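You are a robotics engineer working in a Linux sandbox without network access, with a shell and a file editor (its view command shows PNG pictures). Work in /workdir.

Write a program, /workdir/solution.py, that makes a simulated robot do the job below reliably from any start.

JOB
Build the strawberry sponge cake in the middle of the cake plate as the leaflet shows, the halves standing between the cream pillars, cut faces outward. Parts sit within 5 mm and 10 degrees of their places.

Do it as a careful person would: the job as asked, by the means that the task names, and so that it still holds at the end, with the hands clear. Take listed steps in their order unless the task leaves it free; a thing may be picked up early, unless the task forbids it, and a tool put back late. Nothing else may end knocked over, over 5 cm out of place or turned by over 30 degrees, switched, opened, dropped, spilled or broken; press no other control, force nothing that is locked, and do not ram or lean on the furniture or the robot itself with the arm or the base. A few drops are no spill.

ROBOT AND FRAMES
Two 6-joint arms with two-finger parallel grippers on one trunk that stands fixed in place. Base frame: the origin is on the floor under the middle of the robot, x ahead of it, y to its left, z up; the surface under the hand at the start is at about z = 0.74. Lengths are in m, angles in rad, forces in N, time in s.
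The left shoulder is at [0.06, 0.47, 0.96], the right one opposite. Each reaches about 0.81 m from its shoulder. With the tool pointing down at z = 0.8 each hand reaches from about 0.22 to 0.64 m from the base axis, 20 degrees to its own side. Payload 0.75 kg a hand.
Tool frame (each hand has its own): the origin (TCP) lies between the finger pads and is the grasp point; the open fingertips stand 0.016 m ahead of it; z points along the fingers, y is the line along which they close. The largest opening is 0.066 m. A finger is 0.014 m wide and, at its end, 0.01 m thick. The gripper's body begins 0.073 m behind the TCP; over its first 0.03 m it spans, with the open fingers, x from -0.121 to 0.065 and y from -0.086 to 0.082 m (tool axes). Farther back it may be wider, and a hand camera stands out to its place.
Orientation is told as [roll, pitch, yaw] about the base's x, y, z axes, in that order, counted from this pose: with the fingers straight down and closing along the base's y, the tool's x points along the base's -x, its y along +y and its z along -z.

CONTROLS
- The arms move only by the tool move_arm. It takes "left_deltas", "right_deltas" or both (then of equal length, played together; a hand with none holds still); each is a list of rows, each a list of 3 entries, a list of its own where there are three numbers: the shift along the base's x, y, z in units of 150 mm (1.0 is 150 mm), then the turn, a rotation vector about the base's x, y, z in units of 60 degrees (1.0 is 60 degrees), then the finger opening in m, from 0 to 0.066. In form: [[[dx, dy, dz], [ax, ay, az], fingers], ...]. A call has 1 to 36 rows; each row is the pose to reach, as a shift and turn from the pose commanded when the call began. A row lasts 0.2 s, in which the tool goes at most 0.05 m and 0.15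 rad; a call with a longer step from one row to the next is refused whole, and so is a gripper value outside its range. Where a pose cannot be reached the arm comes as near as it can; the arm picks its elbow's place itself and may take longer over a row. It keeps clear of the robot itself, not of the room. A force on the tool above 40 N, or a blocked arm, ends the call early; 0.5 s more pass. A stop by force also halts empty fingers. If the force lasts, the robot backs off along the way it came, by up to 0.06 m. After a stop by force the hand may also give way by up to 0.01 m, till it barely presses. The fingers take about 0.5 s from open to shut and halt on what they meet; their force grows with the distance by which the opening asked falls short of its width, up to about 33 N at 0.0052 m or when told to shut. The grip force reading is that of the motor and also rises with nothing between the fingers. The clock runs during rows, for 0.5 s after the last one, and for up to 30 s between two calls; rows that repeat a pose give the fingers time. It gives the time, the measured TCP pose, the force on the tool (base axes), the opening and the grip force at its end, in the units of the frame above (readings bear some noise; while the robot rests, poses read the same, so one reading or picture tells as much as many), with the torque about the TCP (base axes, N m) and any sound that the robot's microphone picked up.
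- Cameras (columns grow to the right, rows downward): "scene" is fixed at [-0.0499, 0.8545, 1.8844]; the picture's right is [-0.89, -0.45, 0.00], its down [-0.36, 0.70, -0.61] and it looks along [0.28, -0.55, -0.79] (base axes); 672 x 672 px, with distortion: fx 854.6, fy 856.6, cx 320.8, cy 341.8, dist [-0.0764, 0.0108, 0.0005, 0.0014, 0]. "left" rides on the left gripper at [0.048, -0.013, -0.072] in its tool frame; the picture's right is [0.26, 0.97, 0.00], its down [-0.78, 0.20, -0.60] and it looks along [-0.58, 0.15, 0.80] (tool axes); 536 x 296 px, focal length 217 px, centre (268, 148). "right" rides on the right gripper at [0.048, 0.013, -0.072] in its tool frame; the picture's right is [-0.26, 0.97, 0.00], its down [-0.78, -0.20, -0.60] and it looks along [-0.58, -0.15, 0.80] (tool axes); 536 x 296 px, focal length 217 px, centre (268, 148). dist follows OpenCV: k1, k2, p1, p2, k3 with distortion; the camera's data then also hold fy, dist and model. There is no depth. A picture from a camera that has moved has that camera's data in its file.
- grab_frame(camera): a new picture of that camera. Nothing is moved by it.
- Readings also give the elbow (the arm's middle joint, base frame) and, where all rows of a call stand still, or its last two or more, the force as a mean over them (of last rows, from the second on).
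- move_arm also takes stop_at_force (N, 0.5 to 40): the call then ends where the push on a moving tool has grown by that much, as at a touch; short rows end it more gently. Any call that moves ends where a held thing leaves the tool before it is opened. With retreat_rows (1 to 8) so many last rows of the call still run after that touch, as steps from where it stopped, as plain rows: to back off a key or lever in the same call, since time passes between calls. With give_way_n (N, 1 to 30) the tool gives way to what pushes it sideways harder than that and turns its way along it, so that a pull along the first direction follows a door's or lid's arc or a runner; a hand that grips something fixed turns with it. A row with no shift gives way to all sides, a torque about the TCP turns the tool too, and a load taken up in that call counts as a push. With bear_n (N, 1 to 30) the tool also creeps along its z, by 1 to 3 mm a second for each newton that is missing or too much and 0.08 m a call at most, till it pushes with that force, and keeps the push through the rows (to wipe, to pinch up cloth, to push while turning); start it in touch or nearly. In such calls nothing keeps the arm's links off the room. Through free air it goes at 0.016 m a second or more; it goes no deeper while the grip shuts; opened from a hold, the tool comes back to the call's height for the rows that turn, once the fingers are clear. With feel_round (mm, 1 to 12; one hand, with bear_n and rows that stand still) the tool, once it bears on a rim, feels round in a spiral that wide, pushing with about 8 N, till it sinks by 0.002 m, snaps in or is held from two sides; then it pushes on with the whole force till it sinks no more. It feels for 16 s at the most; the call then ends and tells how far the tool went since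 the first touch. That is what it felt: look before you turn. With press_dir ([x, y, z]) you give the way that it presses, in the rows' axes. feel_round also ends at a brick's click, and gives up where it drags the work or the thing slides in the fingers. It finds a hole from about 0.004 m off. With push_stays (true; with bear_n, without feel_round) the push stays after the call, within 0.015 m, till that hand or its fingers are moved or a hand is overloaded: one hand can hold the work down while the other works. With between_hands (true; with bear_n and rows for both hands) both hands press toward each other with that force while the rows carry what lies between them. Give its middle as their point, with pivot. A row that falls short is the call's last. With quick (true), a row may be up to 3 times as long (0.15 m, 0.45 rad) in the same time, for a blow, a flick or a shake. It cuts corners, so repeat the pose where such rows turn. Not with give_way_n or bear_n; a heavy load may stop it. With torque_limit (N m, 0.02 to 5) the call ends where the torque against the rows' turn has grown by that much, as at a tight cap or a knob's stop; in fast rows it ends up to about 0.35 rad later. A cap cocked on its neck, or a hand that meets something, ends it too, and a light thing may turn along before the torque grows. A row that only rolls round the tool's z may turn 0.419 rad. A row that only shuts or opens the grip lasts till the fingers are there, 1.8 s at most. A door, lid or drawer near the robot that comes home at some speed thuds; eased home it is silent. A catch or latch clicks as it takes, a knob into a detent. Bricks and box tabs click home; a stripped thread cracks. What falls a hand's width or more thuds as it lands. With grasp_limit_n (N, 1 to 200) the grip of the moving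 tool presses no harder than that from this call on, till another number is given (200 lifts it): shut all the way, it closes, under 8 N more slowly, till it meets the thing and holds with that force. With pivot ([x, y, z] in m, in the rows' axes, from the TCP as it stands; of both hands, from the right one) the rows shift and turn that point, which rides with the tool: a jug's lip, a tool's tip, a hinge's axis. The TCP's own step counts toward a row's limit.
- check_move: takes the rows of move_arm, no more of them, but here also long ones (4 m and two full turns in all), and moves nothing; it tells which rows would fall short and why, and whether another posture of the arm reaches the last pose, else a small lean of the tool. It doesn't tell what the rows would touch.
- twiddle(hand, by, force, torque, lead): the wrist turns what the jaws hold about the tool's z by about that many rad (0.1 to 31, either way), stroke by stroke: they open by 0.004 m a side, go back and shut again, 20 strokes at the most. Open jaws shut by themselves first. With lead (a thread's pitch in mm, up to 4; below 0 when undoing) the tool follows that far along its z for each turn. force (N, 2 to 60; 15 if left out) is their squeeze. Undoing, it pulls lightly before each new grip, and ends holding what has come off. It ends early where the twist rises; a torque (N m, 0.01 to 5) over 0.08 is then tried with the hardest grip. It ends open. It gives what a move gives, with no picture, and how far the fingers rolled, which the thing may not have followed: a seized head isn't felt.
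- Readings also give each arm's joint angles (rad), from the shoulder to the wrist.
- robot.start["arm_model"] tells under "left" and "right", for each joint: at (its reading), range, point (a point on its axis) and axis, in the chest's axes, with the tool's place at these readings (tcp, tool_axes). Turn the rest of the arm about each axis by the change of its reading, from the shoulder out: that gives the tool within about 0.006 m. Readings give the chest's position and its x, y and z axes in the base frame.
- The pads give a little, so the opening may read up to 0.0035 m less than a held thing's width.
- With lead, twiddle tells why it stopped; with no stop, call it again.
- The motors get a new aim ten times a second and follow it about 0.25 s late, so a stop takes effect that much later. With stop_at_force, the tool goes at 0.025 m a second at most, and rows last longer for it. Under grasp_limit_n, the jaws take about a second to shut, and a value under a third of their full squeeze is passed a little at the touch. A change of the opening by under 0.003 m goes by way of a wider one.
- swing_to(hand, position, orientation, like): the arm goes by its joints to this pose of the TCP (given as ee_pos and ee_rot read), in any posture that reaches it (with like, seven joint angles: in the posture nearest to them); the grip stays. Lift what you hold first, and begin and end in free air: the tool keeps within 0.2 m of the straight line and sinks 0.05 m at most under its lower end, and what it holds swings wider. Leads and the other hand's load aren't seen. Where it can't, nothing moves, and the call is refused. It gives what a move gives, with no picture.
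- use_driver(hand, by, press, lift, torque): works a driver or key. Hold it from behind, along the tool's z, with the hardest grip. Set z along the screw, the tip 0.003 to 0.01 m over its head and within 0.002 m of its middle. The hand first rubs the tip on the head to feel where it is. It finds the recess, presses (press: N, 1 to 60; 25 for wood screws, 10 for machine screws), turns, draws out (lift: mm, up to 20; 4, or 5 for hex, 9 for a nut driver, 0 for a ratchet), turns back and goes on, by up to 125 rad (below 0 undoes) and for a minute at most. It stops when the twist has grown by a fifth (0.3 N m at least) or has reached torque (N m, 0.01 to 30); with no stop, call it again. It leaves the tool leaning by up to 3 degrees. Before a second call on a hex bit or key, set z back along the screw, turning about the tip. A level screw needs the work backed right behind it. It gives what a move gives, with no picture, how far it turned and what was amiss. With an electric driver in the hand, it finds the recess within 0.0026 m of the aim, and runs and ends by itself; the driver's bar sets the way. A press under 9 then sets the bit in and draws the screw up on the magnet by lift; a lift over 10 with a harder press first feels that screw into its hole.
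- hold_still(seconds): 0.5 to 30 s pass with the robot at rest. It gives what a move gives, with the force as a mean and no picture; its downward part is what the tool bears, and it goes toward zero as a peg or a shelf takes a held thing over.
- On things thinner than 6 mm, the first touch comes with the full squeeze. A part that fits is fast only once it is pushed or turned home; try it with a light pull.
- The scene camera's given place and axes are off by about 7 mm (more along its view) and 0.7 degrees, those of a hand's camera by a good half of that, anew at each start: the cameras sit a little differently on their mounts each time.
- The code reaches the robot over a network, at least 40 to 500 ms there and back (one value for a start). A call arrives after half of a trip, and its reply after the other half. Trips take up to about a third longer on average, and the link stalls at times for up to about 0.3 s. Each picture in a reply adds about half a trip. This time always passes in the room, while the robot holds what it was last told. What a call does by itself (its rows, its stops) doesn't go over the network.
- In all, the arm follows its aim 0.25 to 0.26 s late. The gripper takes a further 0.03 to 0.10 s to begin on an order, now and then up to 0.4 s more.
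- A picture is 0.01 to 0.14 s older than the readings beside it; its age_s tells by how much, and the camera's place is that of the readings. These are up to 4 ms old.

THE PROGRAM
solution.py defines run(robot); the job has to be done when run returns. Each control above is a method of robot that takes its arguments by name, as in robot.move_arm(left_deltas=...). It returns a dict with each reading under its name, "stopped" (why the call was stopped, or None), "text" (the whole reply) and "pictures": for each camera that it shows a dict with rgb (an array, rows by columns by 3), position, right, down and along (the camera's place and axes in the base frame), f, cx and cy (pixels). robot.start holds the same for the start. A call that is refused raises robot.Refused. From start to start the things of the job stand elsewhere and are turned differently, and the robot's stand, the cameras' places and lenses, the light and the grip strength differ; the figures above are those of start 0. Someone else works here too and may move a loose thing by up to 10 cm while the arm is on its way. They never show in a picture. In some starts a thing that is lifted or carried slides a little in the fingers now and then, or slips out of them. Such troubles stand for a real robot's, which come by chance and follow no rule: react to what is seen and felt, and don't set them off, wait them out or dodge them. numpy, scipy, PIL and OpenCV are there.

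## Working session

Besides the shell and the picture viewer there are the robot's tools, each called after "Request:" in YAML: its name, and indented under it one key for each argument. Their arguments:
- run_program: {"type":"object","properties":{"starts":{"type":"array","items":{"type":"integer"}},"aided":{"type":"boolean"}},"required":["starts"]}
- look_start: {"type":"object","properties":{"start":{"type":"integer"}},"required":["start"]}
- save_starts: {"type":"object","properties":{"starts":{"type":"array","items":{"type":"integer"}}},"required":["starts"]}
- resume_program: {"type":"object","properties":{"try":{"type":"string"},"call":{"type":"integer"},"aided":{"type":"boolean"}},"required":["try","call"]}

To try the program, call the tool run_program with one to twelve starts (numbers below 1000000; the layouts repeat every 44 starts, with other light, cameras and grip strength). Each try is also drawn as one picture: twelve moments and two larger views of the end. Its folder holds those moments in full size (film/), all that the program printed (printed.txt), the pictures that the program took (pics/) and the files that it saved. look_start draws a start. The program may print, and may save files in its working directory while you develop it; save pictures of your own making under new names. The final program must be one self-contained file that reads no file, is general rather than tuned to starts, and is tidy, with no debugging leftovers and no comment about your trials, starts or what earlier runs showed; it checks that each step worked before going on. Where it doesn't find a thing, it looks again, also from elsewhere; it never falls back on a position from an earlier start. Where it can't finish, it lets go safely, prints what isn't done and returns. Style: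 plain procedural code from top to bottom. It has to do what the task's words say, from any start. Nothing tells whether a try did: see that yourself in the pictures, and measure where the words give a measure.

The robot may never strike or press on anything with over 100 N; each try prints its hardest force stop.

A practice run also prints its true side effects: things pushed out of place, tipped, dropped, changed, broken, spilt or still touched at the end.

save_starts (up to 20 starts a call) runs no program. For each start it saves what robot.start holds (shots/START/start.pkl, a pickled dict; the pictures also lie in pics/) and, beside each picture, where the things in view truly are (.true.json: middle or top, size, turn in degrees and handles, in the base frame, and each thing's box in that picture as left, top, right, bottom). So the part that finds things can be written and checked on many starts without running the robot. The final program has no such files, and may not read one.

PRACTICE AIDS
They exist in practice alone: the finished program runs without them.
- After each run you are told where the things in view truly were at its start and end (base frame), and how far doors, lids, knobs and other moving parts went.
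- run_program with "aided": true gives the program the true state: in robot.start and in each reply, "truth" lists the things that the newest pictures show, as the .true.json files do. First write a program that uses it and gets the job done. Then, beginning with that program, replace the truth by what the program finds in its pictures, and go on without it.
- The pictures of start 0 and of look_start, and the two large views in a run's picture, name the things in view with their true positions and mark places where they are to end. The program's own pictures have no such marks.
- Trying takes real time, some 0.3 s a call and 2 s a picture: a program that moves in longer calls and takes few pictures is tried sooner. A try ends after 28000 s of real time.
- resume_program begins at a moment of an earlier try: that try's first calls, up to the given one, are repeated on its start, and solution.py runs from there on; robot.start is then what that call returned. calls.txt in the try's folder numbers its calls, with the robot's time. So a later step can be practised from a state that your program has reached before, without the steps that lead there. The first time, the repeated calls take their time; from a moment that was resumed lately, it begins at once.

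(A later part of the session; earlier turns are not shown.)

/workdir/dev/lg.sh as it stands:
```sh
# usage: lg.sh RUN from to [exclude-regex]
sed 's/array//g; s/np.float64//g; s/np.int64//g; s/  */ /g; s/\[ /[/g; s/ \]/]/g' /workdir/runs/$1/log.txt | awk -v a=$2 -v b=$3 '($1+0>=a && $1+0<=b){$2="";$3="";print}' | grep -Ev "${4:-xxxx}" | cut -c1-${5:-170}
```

Request:
run_program:
  starts: [29,14,0,23,19,28,7,2]
  aided: true

```text
start 29: the program ran to its end; ended at 1438 s after 756 calls; force stops 0; side effects: none; picture: runs/016_start29/film.png
truly, at the start (base frame, m): cake plate middle [0.518, -0.119, 0.745], turned 0.0 degrees; pillared sponge middle [0.635, 0.215, 0.806], turned -90.0 degrees; nested sponge middle [0.633, -0.398, 0.797], turned -90.0 degrees; strawberry half middle [0.623, 0.107, 0.76], turned 104.0 degrees; strawberry half middle [0.391, 0.025, 0.756], turned -156.0 degrees; strawberry half middle [0.692, 0.106, 0.76], turned 130.0 degrees; strawberry half middle [0.478, 0.277, 0.76], turned 63.0 degrees; strawberry half middle [0.502, 0.193, 0.76], turned 77.0 degrees; strawberry half middle [0.423, 0.12, 0.76], turned -165.0 degrees; hulled strawberry middle [0.432, -0.492, 0.76], turned -90.0 degrees; hulled strawberry middle [0.433, -0.426, 0.76], turned -43.0 degrees; hulled strawberry middle [0.446, -0.369, 0.76], turned 101.0 degrees; hulled strawberry middle [0.498, -0.492, 0.76], turned 51.0 degrees; hulled strawberry middle [0.499, -0.426, 0.76], turned 98.0 degrees; hulled strawberry middle [0.499, -0.36, 0.76], turned 145.0 degrees; flower pick middle [0.534, 0.116, 0.787], turned -90.0 degrees
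truly, at the end (base frame, m): cake plate middle [0.518, -0.119, 0.745], turned 0.0 degrees; pillared sponge middle [0.517, -0.118, 0.782], turned 90.0 degrees; nested sponge middle [0.517, -0.119, 0.837], turned -90.0 degrees; strawberry half middle [0.462, -0.149, 0.796], turned -148.0 degrees; strawberry half middle [0.462, -0.087, 0.796], turned 151.0 degrees; hulled strawberry middle [0.461, -0.118, 0.86], turned -90.0 degrees; hulled strawberry middle [0.489, -0.167, 0.86], turned -43.0 degrees; hulled strawberry middle [0.488, -0.07, 0.86], turned 101.0 degrees; hulled strawberry middle [0.574, -0.12, 0.86], turned 51.0 degrees; hulled strawberry middle [0.544, -0.169, 0.86], turned 99.0 degrees; hulled strawberry middle [0.546, -0.071, 0.86], turned 145.0 degrees; flower pick middle [0.517, -0.119, 0.831], turned -79.0 degrees; sugar rose middle [0.691, -0.106, 0.753], turned -78.0 degrees; topping tray middle [0.558, -0.397, 0.757], turned -90.0 degrees
Not finished: the rose cannot be gripped and brought to its place

start 14: the program ran to its end; ended at 1350 s after 693 calls; force stops 0; side effects: none; picture: runs/016_start14/film.png
truly, at the start (base frame, m): cake plate middle [0.566, -0.002, 0.745], turned -6.0 degrees; pillared sponge middle [0.685, 0.315, 0.806], turned -90.0 degrees; nested sponge middle [0.682, -0.287, 0.797], turned -91.0 degrees; strawberry half middle [0.414, 0.239, 0.756], turned 40.0 degrees; strawberry half middle [0.487, 0.381, 0.76], turned -102.0 degrees; strawberry half middle [0.444, 0.504, 0.756], turned 69.0 degrees; strawberry half middle [0.421, 0.425, 0.756], turned 65.0 degrees; strawberry half middle [0.505, 0.209, 0.76], turned -174.0 degrees; strawberry half middle [0.71, 0.193, 0.76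], turned 135.0 degrees; hulled strawberry middle [0.48, -0.378, 0.76], turned -91.0 degrees; hulled strawberry middle [0.481, -0.312, 0.76], turned -44.0 degrees; hulled strawberry middle [0.482, -0.246, 0.76], turned 3.0 degrees; hulled strawberry middle [0.546, -0.38, 0.76], turned 50.0 degrees; hulled strawberry middle [0.547, -0.314, 0.76], turned 97.0 degrees; hulled strawberry middle [0.548, -0.248, 0.76], turned 144.0 degrees; flower pick middle [0.584, 0.216, 0.787], turned -90.0 degrees
truly, at the end (base frame, m): cake plate middle [0.566, -0.002, 0.745], turned -6.0 degrees; pillared sponge middle [0.567, -0.001, 0.782], turned 90.0 degrees; nested sponge middle [0.565, -0.001, 0.837], turned -90.0 degrees; strawberry half middle [0.512, 0.029, 0.796], turned 150.0 degrees; strawberry half middle [0.568, 0.062, 0.796], turned 91.0 degrees; hulled strawberry middle [0.537, -0.049, 0.86], turned -106.0 degrees; hulled strawberry middle [0.537, 0.048, 0.86], turned -74.0 degrees; hulled strawberry middle [0.62, 0.0, 0.86], turned 63.0 degrees; hulled strawberry middle [0.594, 0.047, 0.86], turned -11.0 degrees; hulled strawberry middle [0.51, 0.0, 0.86], turned 97.0 degrees; hulled strawberry middle [0.593, -0.048, 0.86], turned 144.0 degrees; flower pick middle [0.565, -0.001, 0.831], turned -82.0 degrees; sugar rose middle [0.564, -0.001, 0.873], turned -27.0 degrees

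start 0: the program ran to its end; ended at 1265 s after 761 calls; force stops 0; side effects: none; picture: runs/016_start0/film.png
truly, at the start (base frame, m): cake plate middle [0.454, 0.0, 0.745], turned -1.0 degrees; pillared sponge middle [0.585, 0.365, 0.806], turned -90.0 degrees; nested sponge middle [0.566, -0.278, 0.797], turned -89.0 degrees; strawberry half middle [0.595, 0.255, 0.76], turned 47.0 degrees; strawberry half middle [0.504, 0.477, 0.76], turned -90.0 degrees; strawberry half middle [0.324, 0.446, 0.756], turned 178.0 degrees; strawberry half middle [0.339, 0.516, 0.756], turned -61.0 degrees; strawberry half middle [0.318, 0.353, 0.756], turned 126.0 degrees; strawberry half middle [0.404, 0.465, 0.76], turned -169.0 degrees; hulled strawberry middle [0.367, -0.376, 0.76], turned -89.0 degrees; hulled strawberry middle [0.366, -0.31, 0.76], turned -42.0 degrees; hulled strawberry middle [0.365, -0.244, 0.76], turned 5.0 degrees; hulled strawberry middle [0.433, -0.375, 0.76], turned 52.0 degrees; hulled strawberry middle [0.432, -0.309, 0.76], turned 99.0 degrees; hulled strawberry middle [0.431, -0.243, 0.76], turned 146.0 degrees; flower pick middle [0.484, 0.266, 0.787], turned -90.0 degrees
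truly, at the end (base frame, m): cake plate middle [0.454, -0.001, 0.745], turned -1.0 degrees; pillared sponge middle [0.455, -0.001, 0.782], turned 90.0 degrees; nested sponge middle [0.454, -0.002, 0.837], turned -90.0 degrees; strawberry half middle [0.455, 0.061, 0.796], turned 90.0 degrees; strawberry half middle [0.402, 0.029, 0.796], turned 150.0 degrees; hulled strawberry middle [0.398, -0.003, 0.86], turned -89.0 degrees; hulled strawberry middle [0.427, -0.05, 0.86], turned -42.0 degrees; hulled strawberry middle [0.426, 0.048, 0.86], turned 6.0 degrees; hulled strawberry middle [0.482, 0.048, 0.86], turned 37.0 degrees; hulled strawberry middle [0.481, -0.049, 0.86], turned 99.0 degrees; hulled strawberry middle [0.511, -0.002, 0.86], turned 118.0 degrees; flower pick middle [0.454, -0.002, 0.831], turned -80.0 degrees; sugar rose middle [0.453, -0.002, 0.873], turned -16.0 degrees; filling tray middle [0.51, 0.365, 0.757], turned -90.0 degrees; topping tray middle [0.491, -0.279, 0.757], turned -89.0 degrees

start 23: the program ran to its end; ended at 3010 s after 1605 calls; force stops 1, the hardest at 40 N; side effects: none; picture: runs/016_start23/film.png
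truly, at the start (base frame, m): cake plate middle [0.547, -0.083, 0.745], turned 2.0 degrees; pillared sponge middle [0.585, 0.265, 0.806], turned -90.0 degrees; nested sponge middle [0.569, -0.355, 0.797], turned -89.0 degrees; strawberry half middle [0.32, 0.264, 0.756], turned -14.0 degrees; strawberry half middle [0.387, 0.182, 0.76], turned -141.0 degrees; strawberry half middle [0.315, 0.2, 0.756], turned 14.0 degrees; strawberry half middle [0.451, 0.141, 0.76], turned 166.0 degrees; strawberry half middle [0.381, 0.444, 0.756], turned -155.0 degrees; strawberry half middle [0.427, 0.448, 0.756], turned 130.0 degrees; hulled strawberry middle [0.371, -0.454, 0.76], turned -89.0 degrees; hulled strawberry middle [0.37, -0.388, 0.76], turned -42.0 degrees; hulled strawberry middle [0.368, -0.322, 0.76], turned 5.0 degrees; hulled strawberry middle [0.434, -0.441, 0.76], turned -45.0 degrees; hulled strawberry middle [0.436, -0.387, 0.76], turned 99.0 degrees; hulled strawberry middle [0.434, -0.321, 0.76], turned 146.0 degrees; flower pick middle [0.484, 0.165, 0.787], turned -90.0 degrees
truly, at the end (base frame, m): cake plate middle [0.548, -0.083, 0.745], turned 2.0 degrees; pillared sponge middle [0.552, -0.089, 0.782], turned 145.0 degrees; nested sponge middle [0.555, -0.088, 0.837], turned -99.0 degrees; strawberry half middle [0.5, -0.051, 0.796], turned 147.0 degrees; strawberry half middle [0.557, -0.025, 0.796], turned 87.0 degrees; hulled strawberry middle [0.5, -0.079, 0.86], turned -99.0 degrees; hulled strawberry middle [0.518, -0.13, 0.86], turned -51.0 degrees; hulled strawberry middle [0.611, -0.097, 0.86], turned -39.0 degrees; hulled strawberry middle [0.536, -0.037, 0.86], turned -54.0 degrees; hulled strawberry middle [0.582, -0.103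, 0.856], turned -167.0 degrees; hulled strawberry middle [0.591, -0.046, 0.86], turned 106.0 degrees; flower pick middle [0.554, -0.088, 0.831], turned -55.0 degrees; sugar rose middle [0.555, -0.089, 0.873], turned -54.0 degrees; topping tray middle [0.494, -0.357, 0.757], turned -89.0 degrees
Not finished: the fingers cannot get round the berry

start 19: the program ran to its end; ended at 1231 s after 706 calls; force stops 0; side effects: none; picture: runs/016_start19/film.png
truly, at the start (base frame, m): cake plate middle [0.5, -0.057, 0.745], turned 10.0 degrees; pillared sponge middle [0.635, 0.265, 0.806], turned -90.0 degrees; nested sponge middle [0.623, -0.367, 0.797], turned -90.0 degrees; strawberry half middle [0.367, 0.182, 0.756], turned -116.0 degrees; strawberry half middle [0.494, 0.175, 0.76], turned 103.0 degrees; strawberry half middle [0.494, 0.329, 0.76], turned 42.0 degrees; strawberry half middle [0.365, 0.236, 0.756], turned 34.0 degrees; strawberry half middle [0.589, 0.149, 0.76], turned 83.0 degrees; strawberry half middle [0.444, 0.362, 0.76], turned -16.0 degrees; hulled strawberry middle [0.423, -0.462, 0.76], turned -90.0 degrees; hulled strawberry middle [0.423, -0.396, 0.76], turned -43.0 degrees; hulled strawberry middle [0.423, -0.33, 0.76], turned 4.0 degrees; hulled strawberry middle [0.489, -0.45, 0.76], turned -112.0 degrees; hulled strawberry middle [0.496, -0.388, 0.76], turned -41.0 degrees; hulled strawberry middle [0.489, -0.33, 0.76], turned 145.0 degrees; flower pick middle [0.534, 0.166, 0.787], turned -90.0 degrees
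truly, at the end (base frame, m): cake plate middle [0.5, -0.057, 0.745], turned 10.0 degrees; pillared sponge middle [0.501, -0.056, 0.782], turned 29.0 degrees; nested sponge middle [0.501, -0.057, 0.837], turned -90.0 degrees; hulled strawberry middle [0.445, -0.057, 0.86], turned -91.0 degrees; hulled strawberry middle [0.472, -0.105, 0.86], turned -43.0 degrees; hulled strawberry middle [0.528, -0.105, 0.86], turned 4.0 degrees; hulled strawberry middle [0.474, -0.009, 0.86], turned -113.0 degrees; hulled strawberry middle [0.556, -0.057, 0.86], turned -57.0 degrees; hulled strawberry middle [0.528, -0.007, 0.86], turned 144.0 degrees; flower pick middle [0.501, -0.057, 0.831], turned -93.0 degrees; sugar rose middle [0.5, -0.056, 0.873], turned -167.0 degrees; topping tray middle [0.548, -0.367, 0.757], turned -90.0 degrees
solution.py:1384: RuntimeWarning: invalid value encountered in arccos
  log("grasp", hand, thing.kind, "miss", miss * 1e3, "tilt %.0f" % np.degrees(np.arccos(-R[2, 2])), "h %.0f" % (grip.p[2] * 1e3), *DEV.stages[-2:])

start 28: the program ran to its end; ended at 1959 s after 1075 calls; force stops 0; side effects: none; picture: runs/016_start28/film.png
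truly, at the start (base frame, m): cake plate middle [0.605, 0.079, 0.745], turned 0.0 degrees; pillared sponge middle [0.685, 0.415, 0.806], turned -90.0 degrees; nested sponge middle [0.674, -0.238, 0.797], turned -91.0 degrees; strawberry half middle [0.508, 0.473, 0.76], turned 34.0 degrees; strawberry half middle [0.695, 0.616, 0.756], turned 162.0 degrees; strawberry half middle [0.492, 0.326, 0.76], turned -89.0 degrees; strawberry half middle [0.415, 0.371, 0.756], turned 95.0 degrees; strawberry half middle [0.494, 0.389, 0.76], turned 130.0 degrees; strawberry half middle [0.696, 0.233, 0.756], turned 133.0 degrees; hulled strawberry middle [0.472, -0.329, 0.76], turned -91.0 degrees; hulled strawberry middle [0.473, -0.263, 0.76], turned -44.0 degrees; hulled strawberry middle [0.475, -0.197, 0.76], turned 3.0 degrees; hulled strawberry middle [0.538, -0.331, 0.76], turned 50.0 degrees; hulled strawberry middle [0.539, -0.265, 0.76], turned 97.0 degrees; hulled strawberry middle [0.541, -0.199, 0.76], turned 144.0 degrees; flower pick middle [0.584, 0.316, 0.787], turned -90.0 degrees
truly, at the end (base frame, m): cake plate middle [0.605, 0.079, 0.745], turned 0.0 degrees; pillared sponge middle [0.606, 0.079, 0.782], turned -30.0 degrees; nested sponge middle [0.608, 0.08, 0.837], turned -90.0 degrees; strawberry half middle [0.553, 0.05, 0.796], turned -149.0 degrees; hulled strawberry middle [0.554, 0.081, 0.86], turned -137.0 degrees; hulled strawberry middle [0.664, 0.082, 0.86], turned 17.0 degrees; hulled strawberry middle [0.637, 0.129, 0.86], turned 2.0 degrees; hulled strawberry middle [0.638, 0.033, 0.86], turned -11.0 degrees; hulled strawberry middle [0.582, 0.033, 0.86], turned 63.0 degrees; hulled strawberry middle [0.581, 0.127, 0.86],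 turned 131.0 degrees; sugar rose middle [0.608, 0.081, 0.873], turned -43.0 degrees

start 7: the program ran to its end; ended at 1169 s after 691 calls; force stops 0; side effects: none; picture: runs/016_start7/film.png
truly, at the start (base frame, m): cake plate middle [0.451, -0.014, 0.745], turned 0.0 degrees; pillared sponge middle [0.573, 0.306, 0.806], turned -92.0 degrees; nested sponge middle [0.585, -0.295, 0.797], turned -90.0 degrees; strawberry half middle [0.377, 0.226, 0.76], turned 146.0 degrees; strawberry half middle [0.369, 0.431, 0.76], turned -58.0 degrees; strawberry half middle [0.518, 0.188, 0.76], turned 9.0 degrees; strawberry half middle [0.421, 0.302, 0.76], turned 23.0 degrees; strawberry half middle [0.35, 0.51, 0.756], turned -119.0 degrees; strawberry half middle [0.594, 0.033, 0.756], turned 164.0 degrees; hulled strawberry middle [0.386, -0.387, 0.76], turned -91.0 degrees; hulled strawberry middle [0.385, -0.324, 0.76], turned -43.0 degrees; hulled strawberry middle [0.385, -0.258, 0.76], turned 4.0 degrees; hulled strawberry middle [0.451, -0.39, 0.76], turned 51.0 degrees; hulled strawberry middle [0.446, -0.308, 0.76], turned -160.0 degrees; hulled strawberry middle [0.451, -0.258, 0.76], turned 145.0 degrees; flower pick middle [0.469, 0.209, 0.787], turned -92.0 degrees
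truly, at the end (base frame, m): cake plate middle [0.451, -0.014, 0.745], turned 0.0 degrees; pillared sponge middle [0.45, -0.015, 0.782], turned 90.0 degrees; nested sponge middle [0.451, -0.014, 0.837], turned -90.0 degrees; hulled strawberry middle [0.423, -0.063, 0.86], turned -76.0 degrees; hulled strawberry middle [0.423, 0.034, 0.86], turned -58.0 degrees; hulled strawberry middle [0.48, -0.062, 0.86], turned 4.0 degrees; hulled strawberry middle [0.396, -0.015, 0.86], turned 50.0 degrees; hulled strawberry middle [0.479, 0.035, 0.86], turned 171.0 degrees; hulled strawberry middle [0.508, -0.016, 0.86], turned 115.0 degrees; flower pick middle [0.451, -0.014, 0.831], turned -83.0 degrees; sugar rose middle [0.451, -0.015, 0.873], turned 37.0 degrees; filling tray middle [0.498, 0.308, 0.757], turned -92.0 degrees; topping tray middle [0.51, -0.295, 0.757], turned -90.0 degrees
solution.py:1384: RuntimeWarning: invalid value encountered in arccos
  log("grasp", hand, thing.kind, "miss", miss * 1e3, "tilt %.0f" % np.degrees(np.arccos(-R[2, 2])), "h %.0f" % (grip.p[2] * 1e3), *DEV.stages[-2:])

start 2: the program ran to its end; ended at 1381 s after 822 calls; force stops 0; side effects: none; picture: runs/016_start2/film.png
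truly, at the start (base frame, m): cake plate middle [0.487, 0.009, 0.745], turned -2.0 degrees; pillared sponge middle [0.585, 0.315, 0.806], turned -90.0 degrees; nested sponge middle [0.573, -0.268, 0.797], turned -91.0 degrees; strawberry half middle [0.348, 0.154, 0.756], turned -118.0 degrees; strawberry half middle [0.421, 0.28, 0.76], turned 139.0 degrees; strawberry half middle [0.361, 0.48, 0.756], turned -92.0 degrees; strawberry half middle [0.411, 0.406, 0.76], turned -113.0 degrees; strawberry half middle [0.488, 0.436, 0.76], turned -82.0 degrees; strawberry half middle [0.316, 0.373, 0.756], turned -146.0 degrees; hulled strawberry middle [0.372, -0.36, 0.76], turned -91.0 degrees; hulled strawberry middle [0.373, -0.294, 0.76], turned -44.0 degrees; hulled strawberry middle [0.373, -0.228, 0.76], turned 3.0 degrees; hulled strawberry middle [0.438, -0.361, 0.76], turned 50.0 degrees; hulled strawberry middle [0.439, -0.295, 0.76], turned 97.0 degrees; hulled strawberry middle [0.439, -0.229, 0.76], turned 144.0 degrees; flower pick middle [0.484, 0.216, 0.787], turned -90.0 degrees
truly, at the end (base frame, m): cake plate middle [0.487, 0.008, 0.745], turned -2.0 degrees; pillared sponge middle [0.488, 0.008, 0.782], turned -30.0 degrees; nested sponge middle [0.488, 0.007, 0.837], turned -90.0 degrees; strawberry half middle [0.435, 0.039, 0.796], turned 151.0 degrees; hulled strawberry middle [0.46, 0.055, 0.86], turned -90.0 degrees; hulled strawberry middle [0.46, -0.04, 0.86], turned -43.0 degrees; hulled strawberry middle [0.432, 0.005, 0.86], turned 4.0 degrees; hulled strawberry middle [0.517, 0.055, 0.86], turned 7.0 degrees; hulled strawberry middle [0.517, -0.04, 0.86], turned 99.0 degrees; hulled strawberry middle [0.544, 0.006, 0.86],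 turned 115.0 degrees; flower pick middle [0.488, 0.008, 0.831], turned -85.0 degrees; sugar rose middle [0.487, 0.007, 0.873], turned -59.0 degrees; filling tray middle [0.51, 0.315, 0.757], turned -90.0 degrees
```

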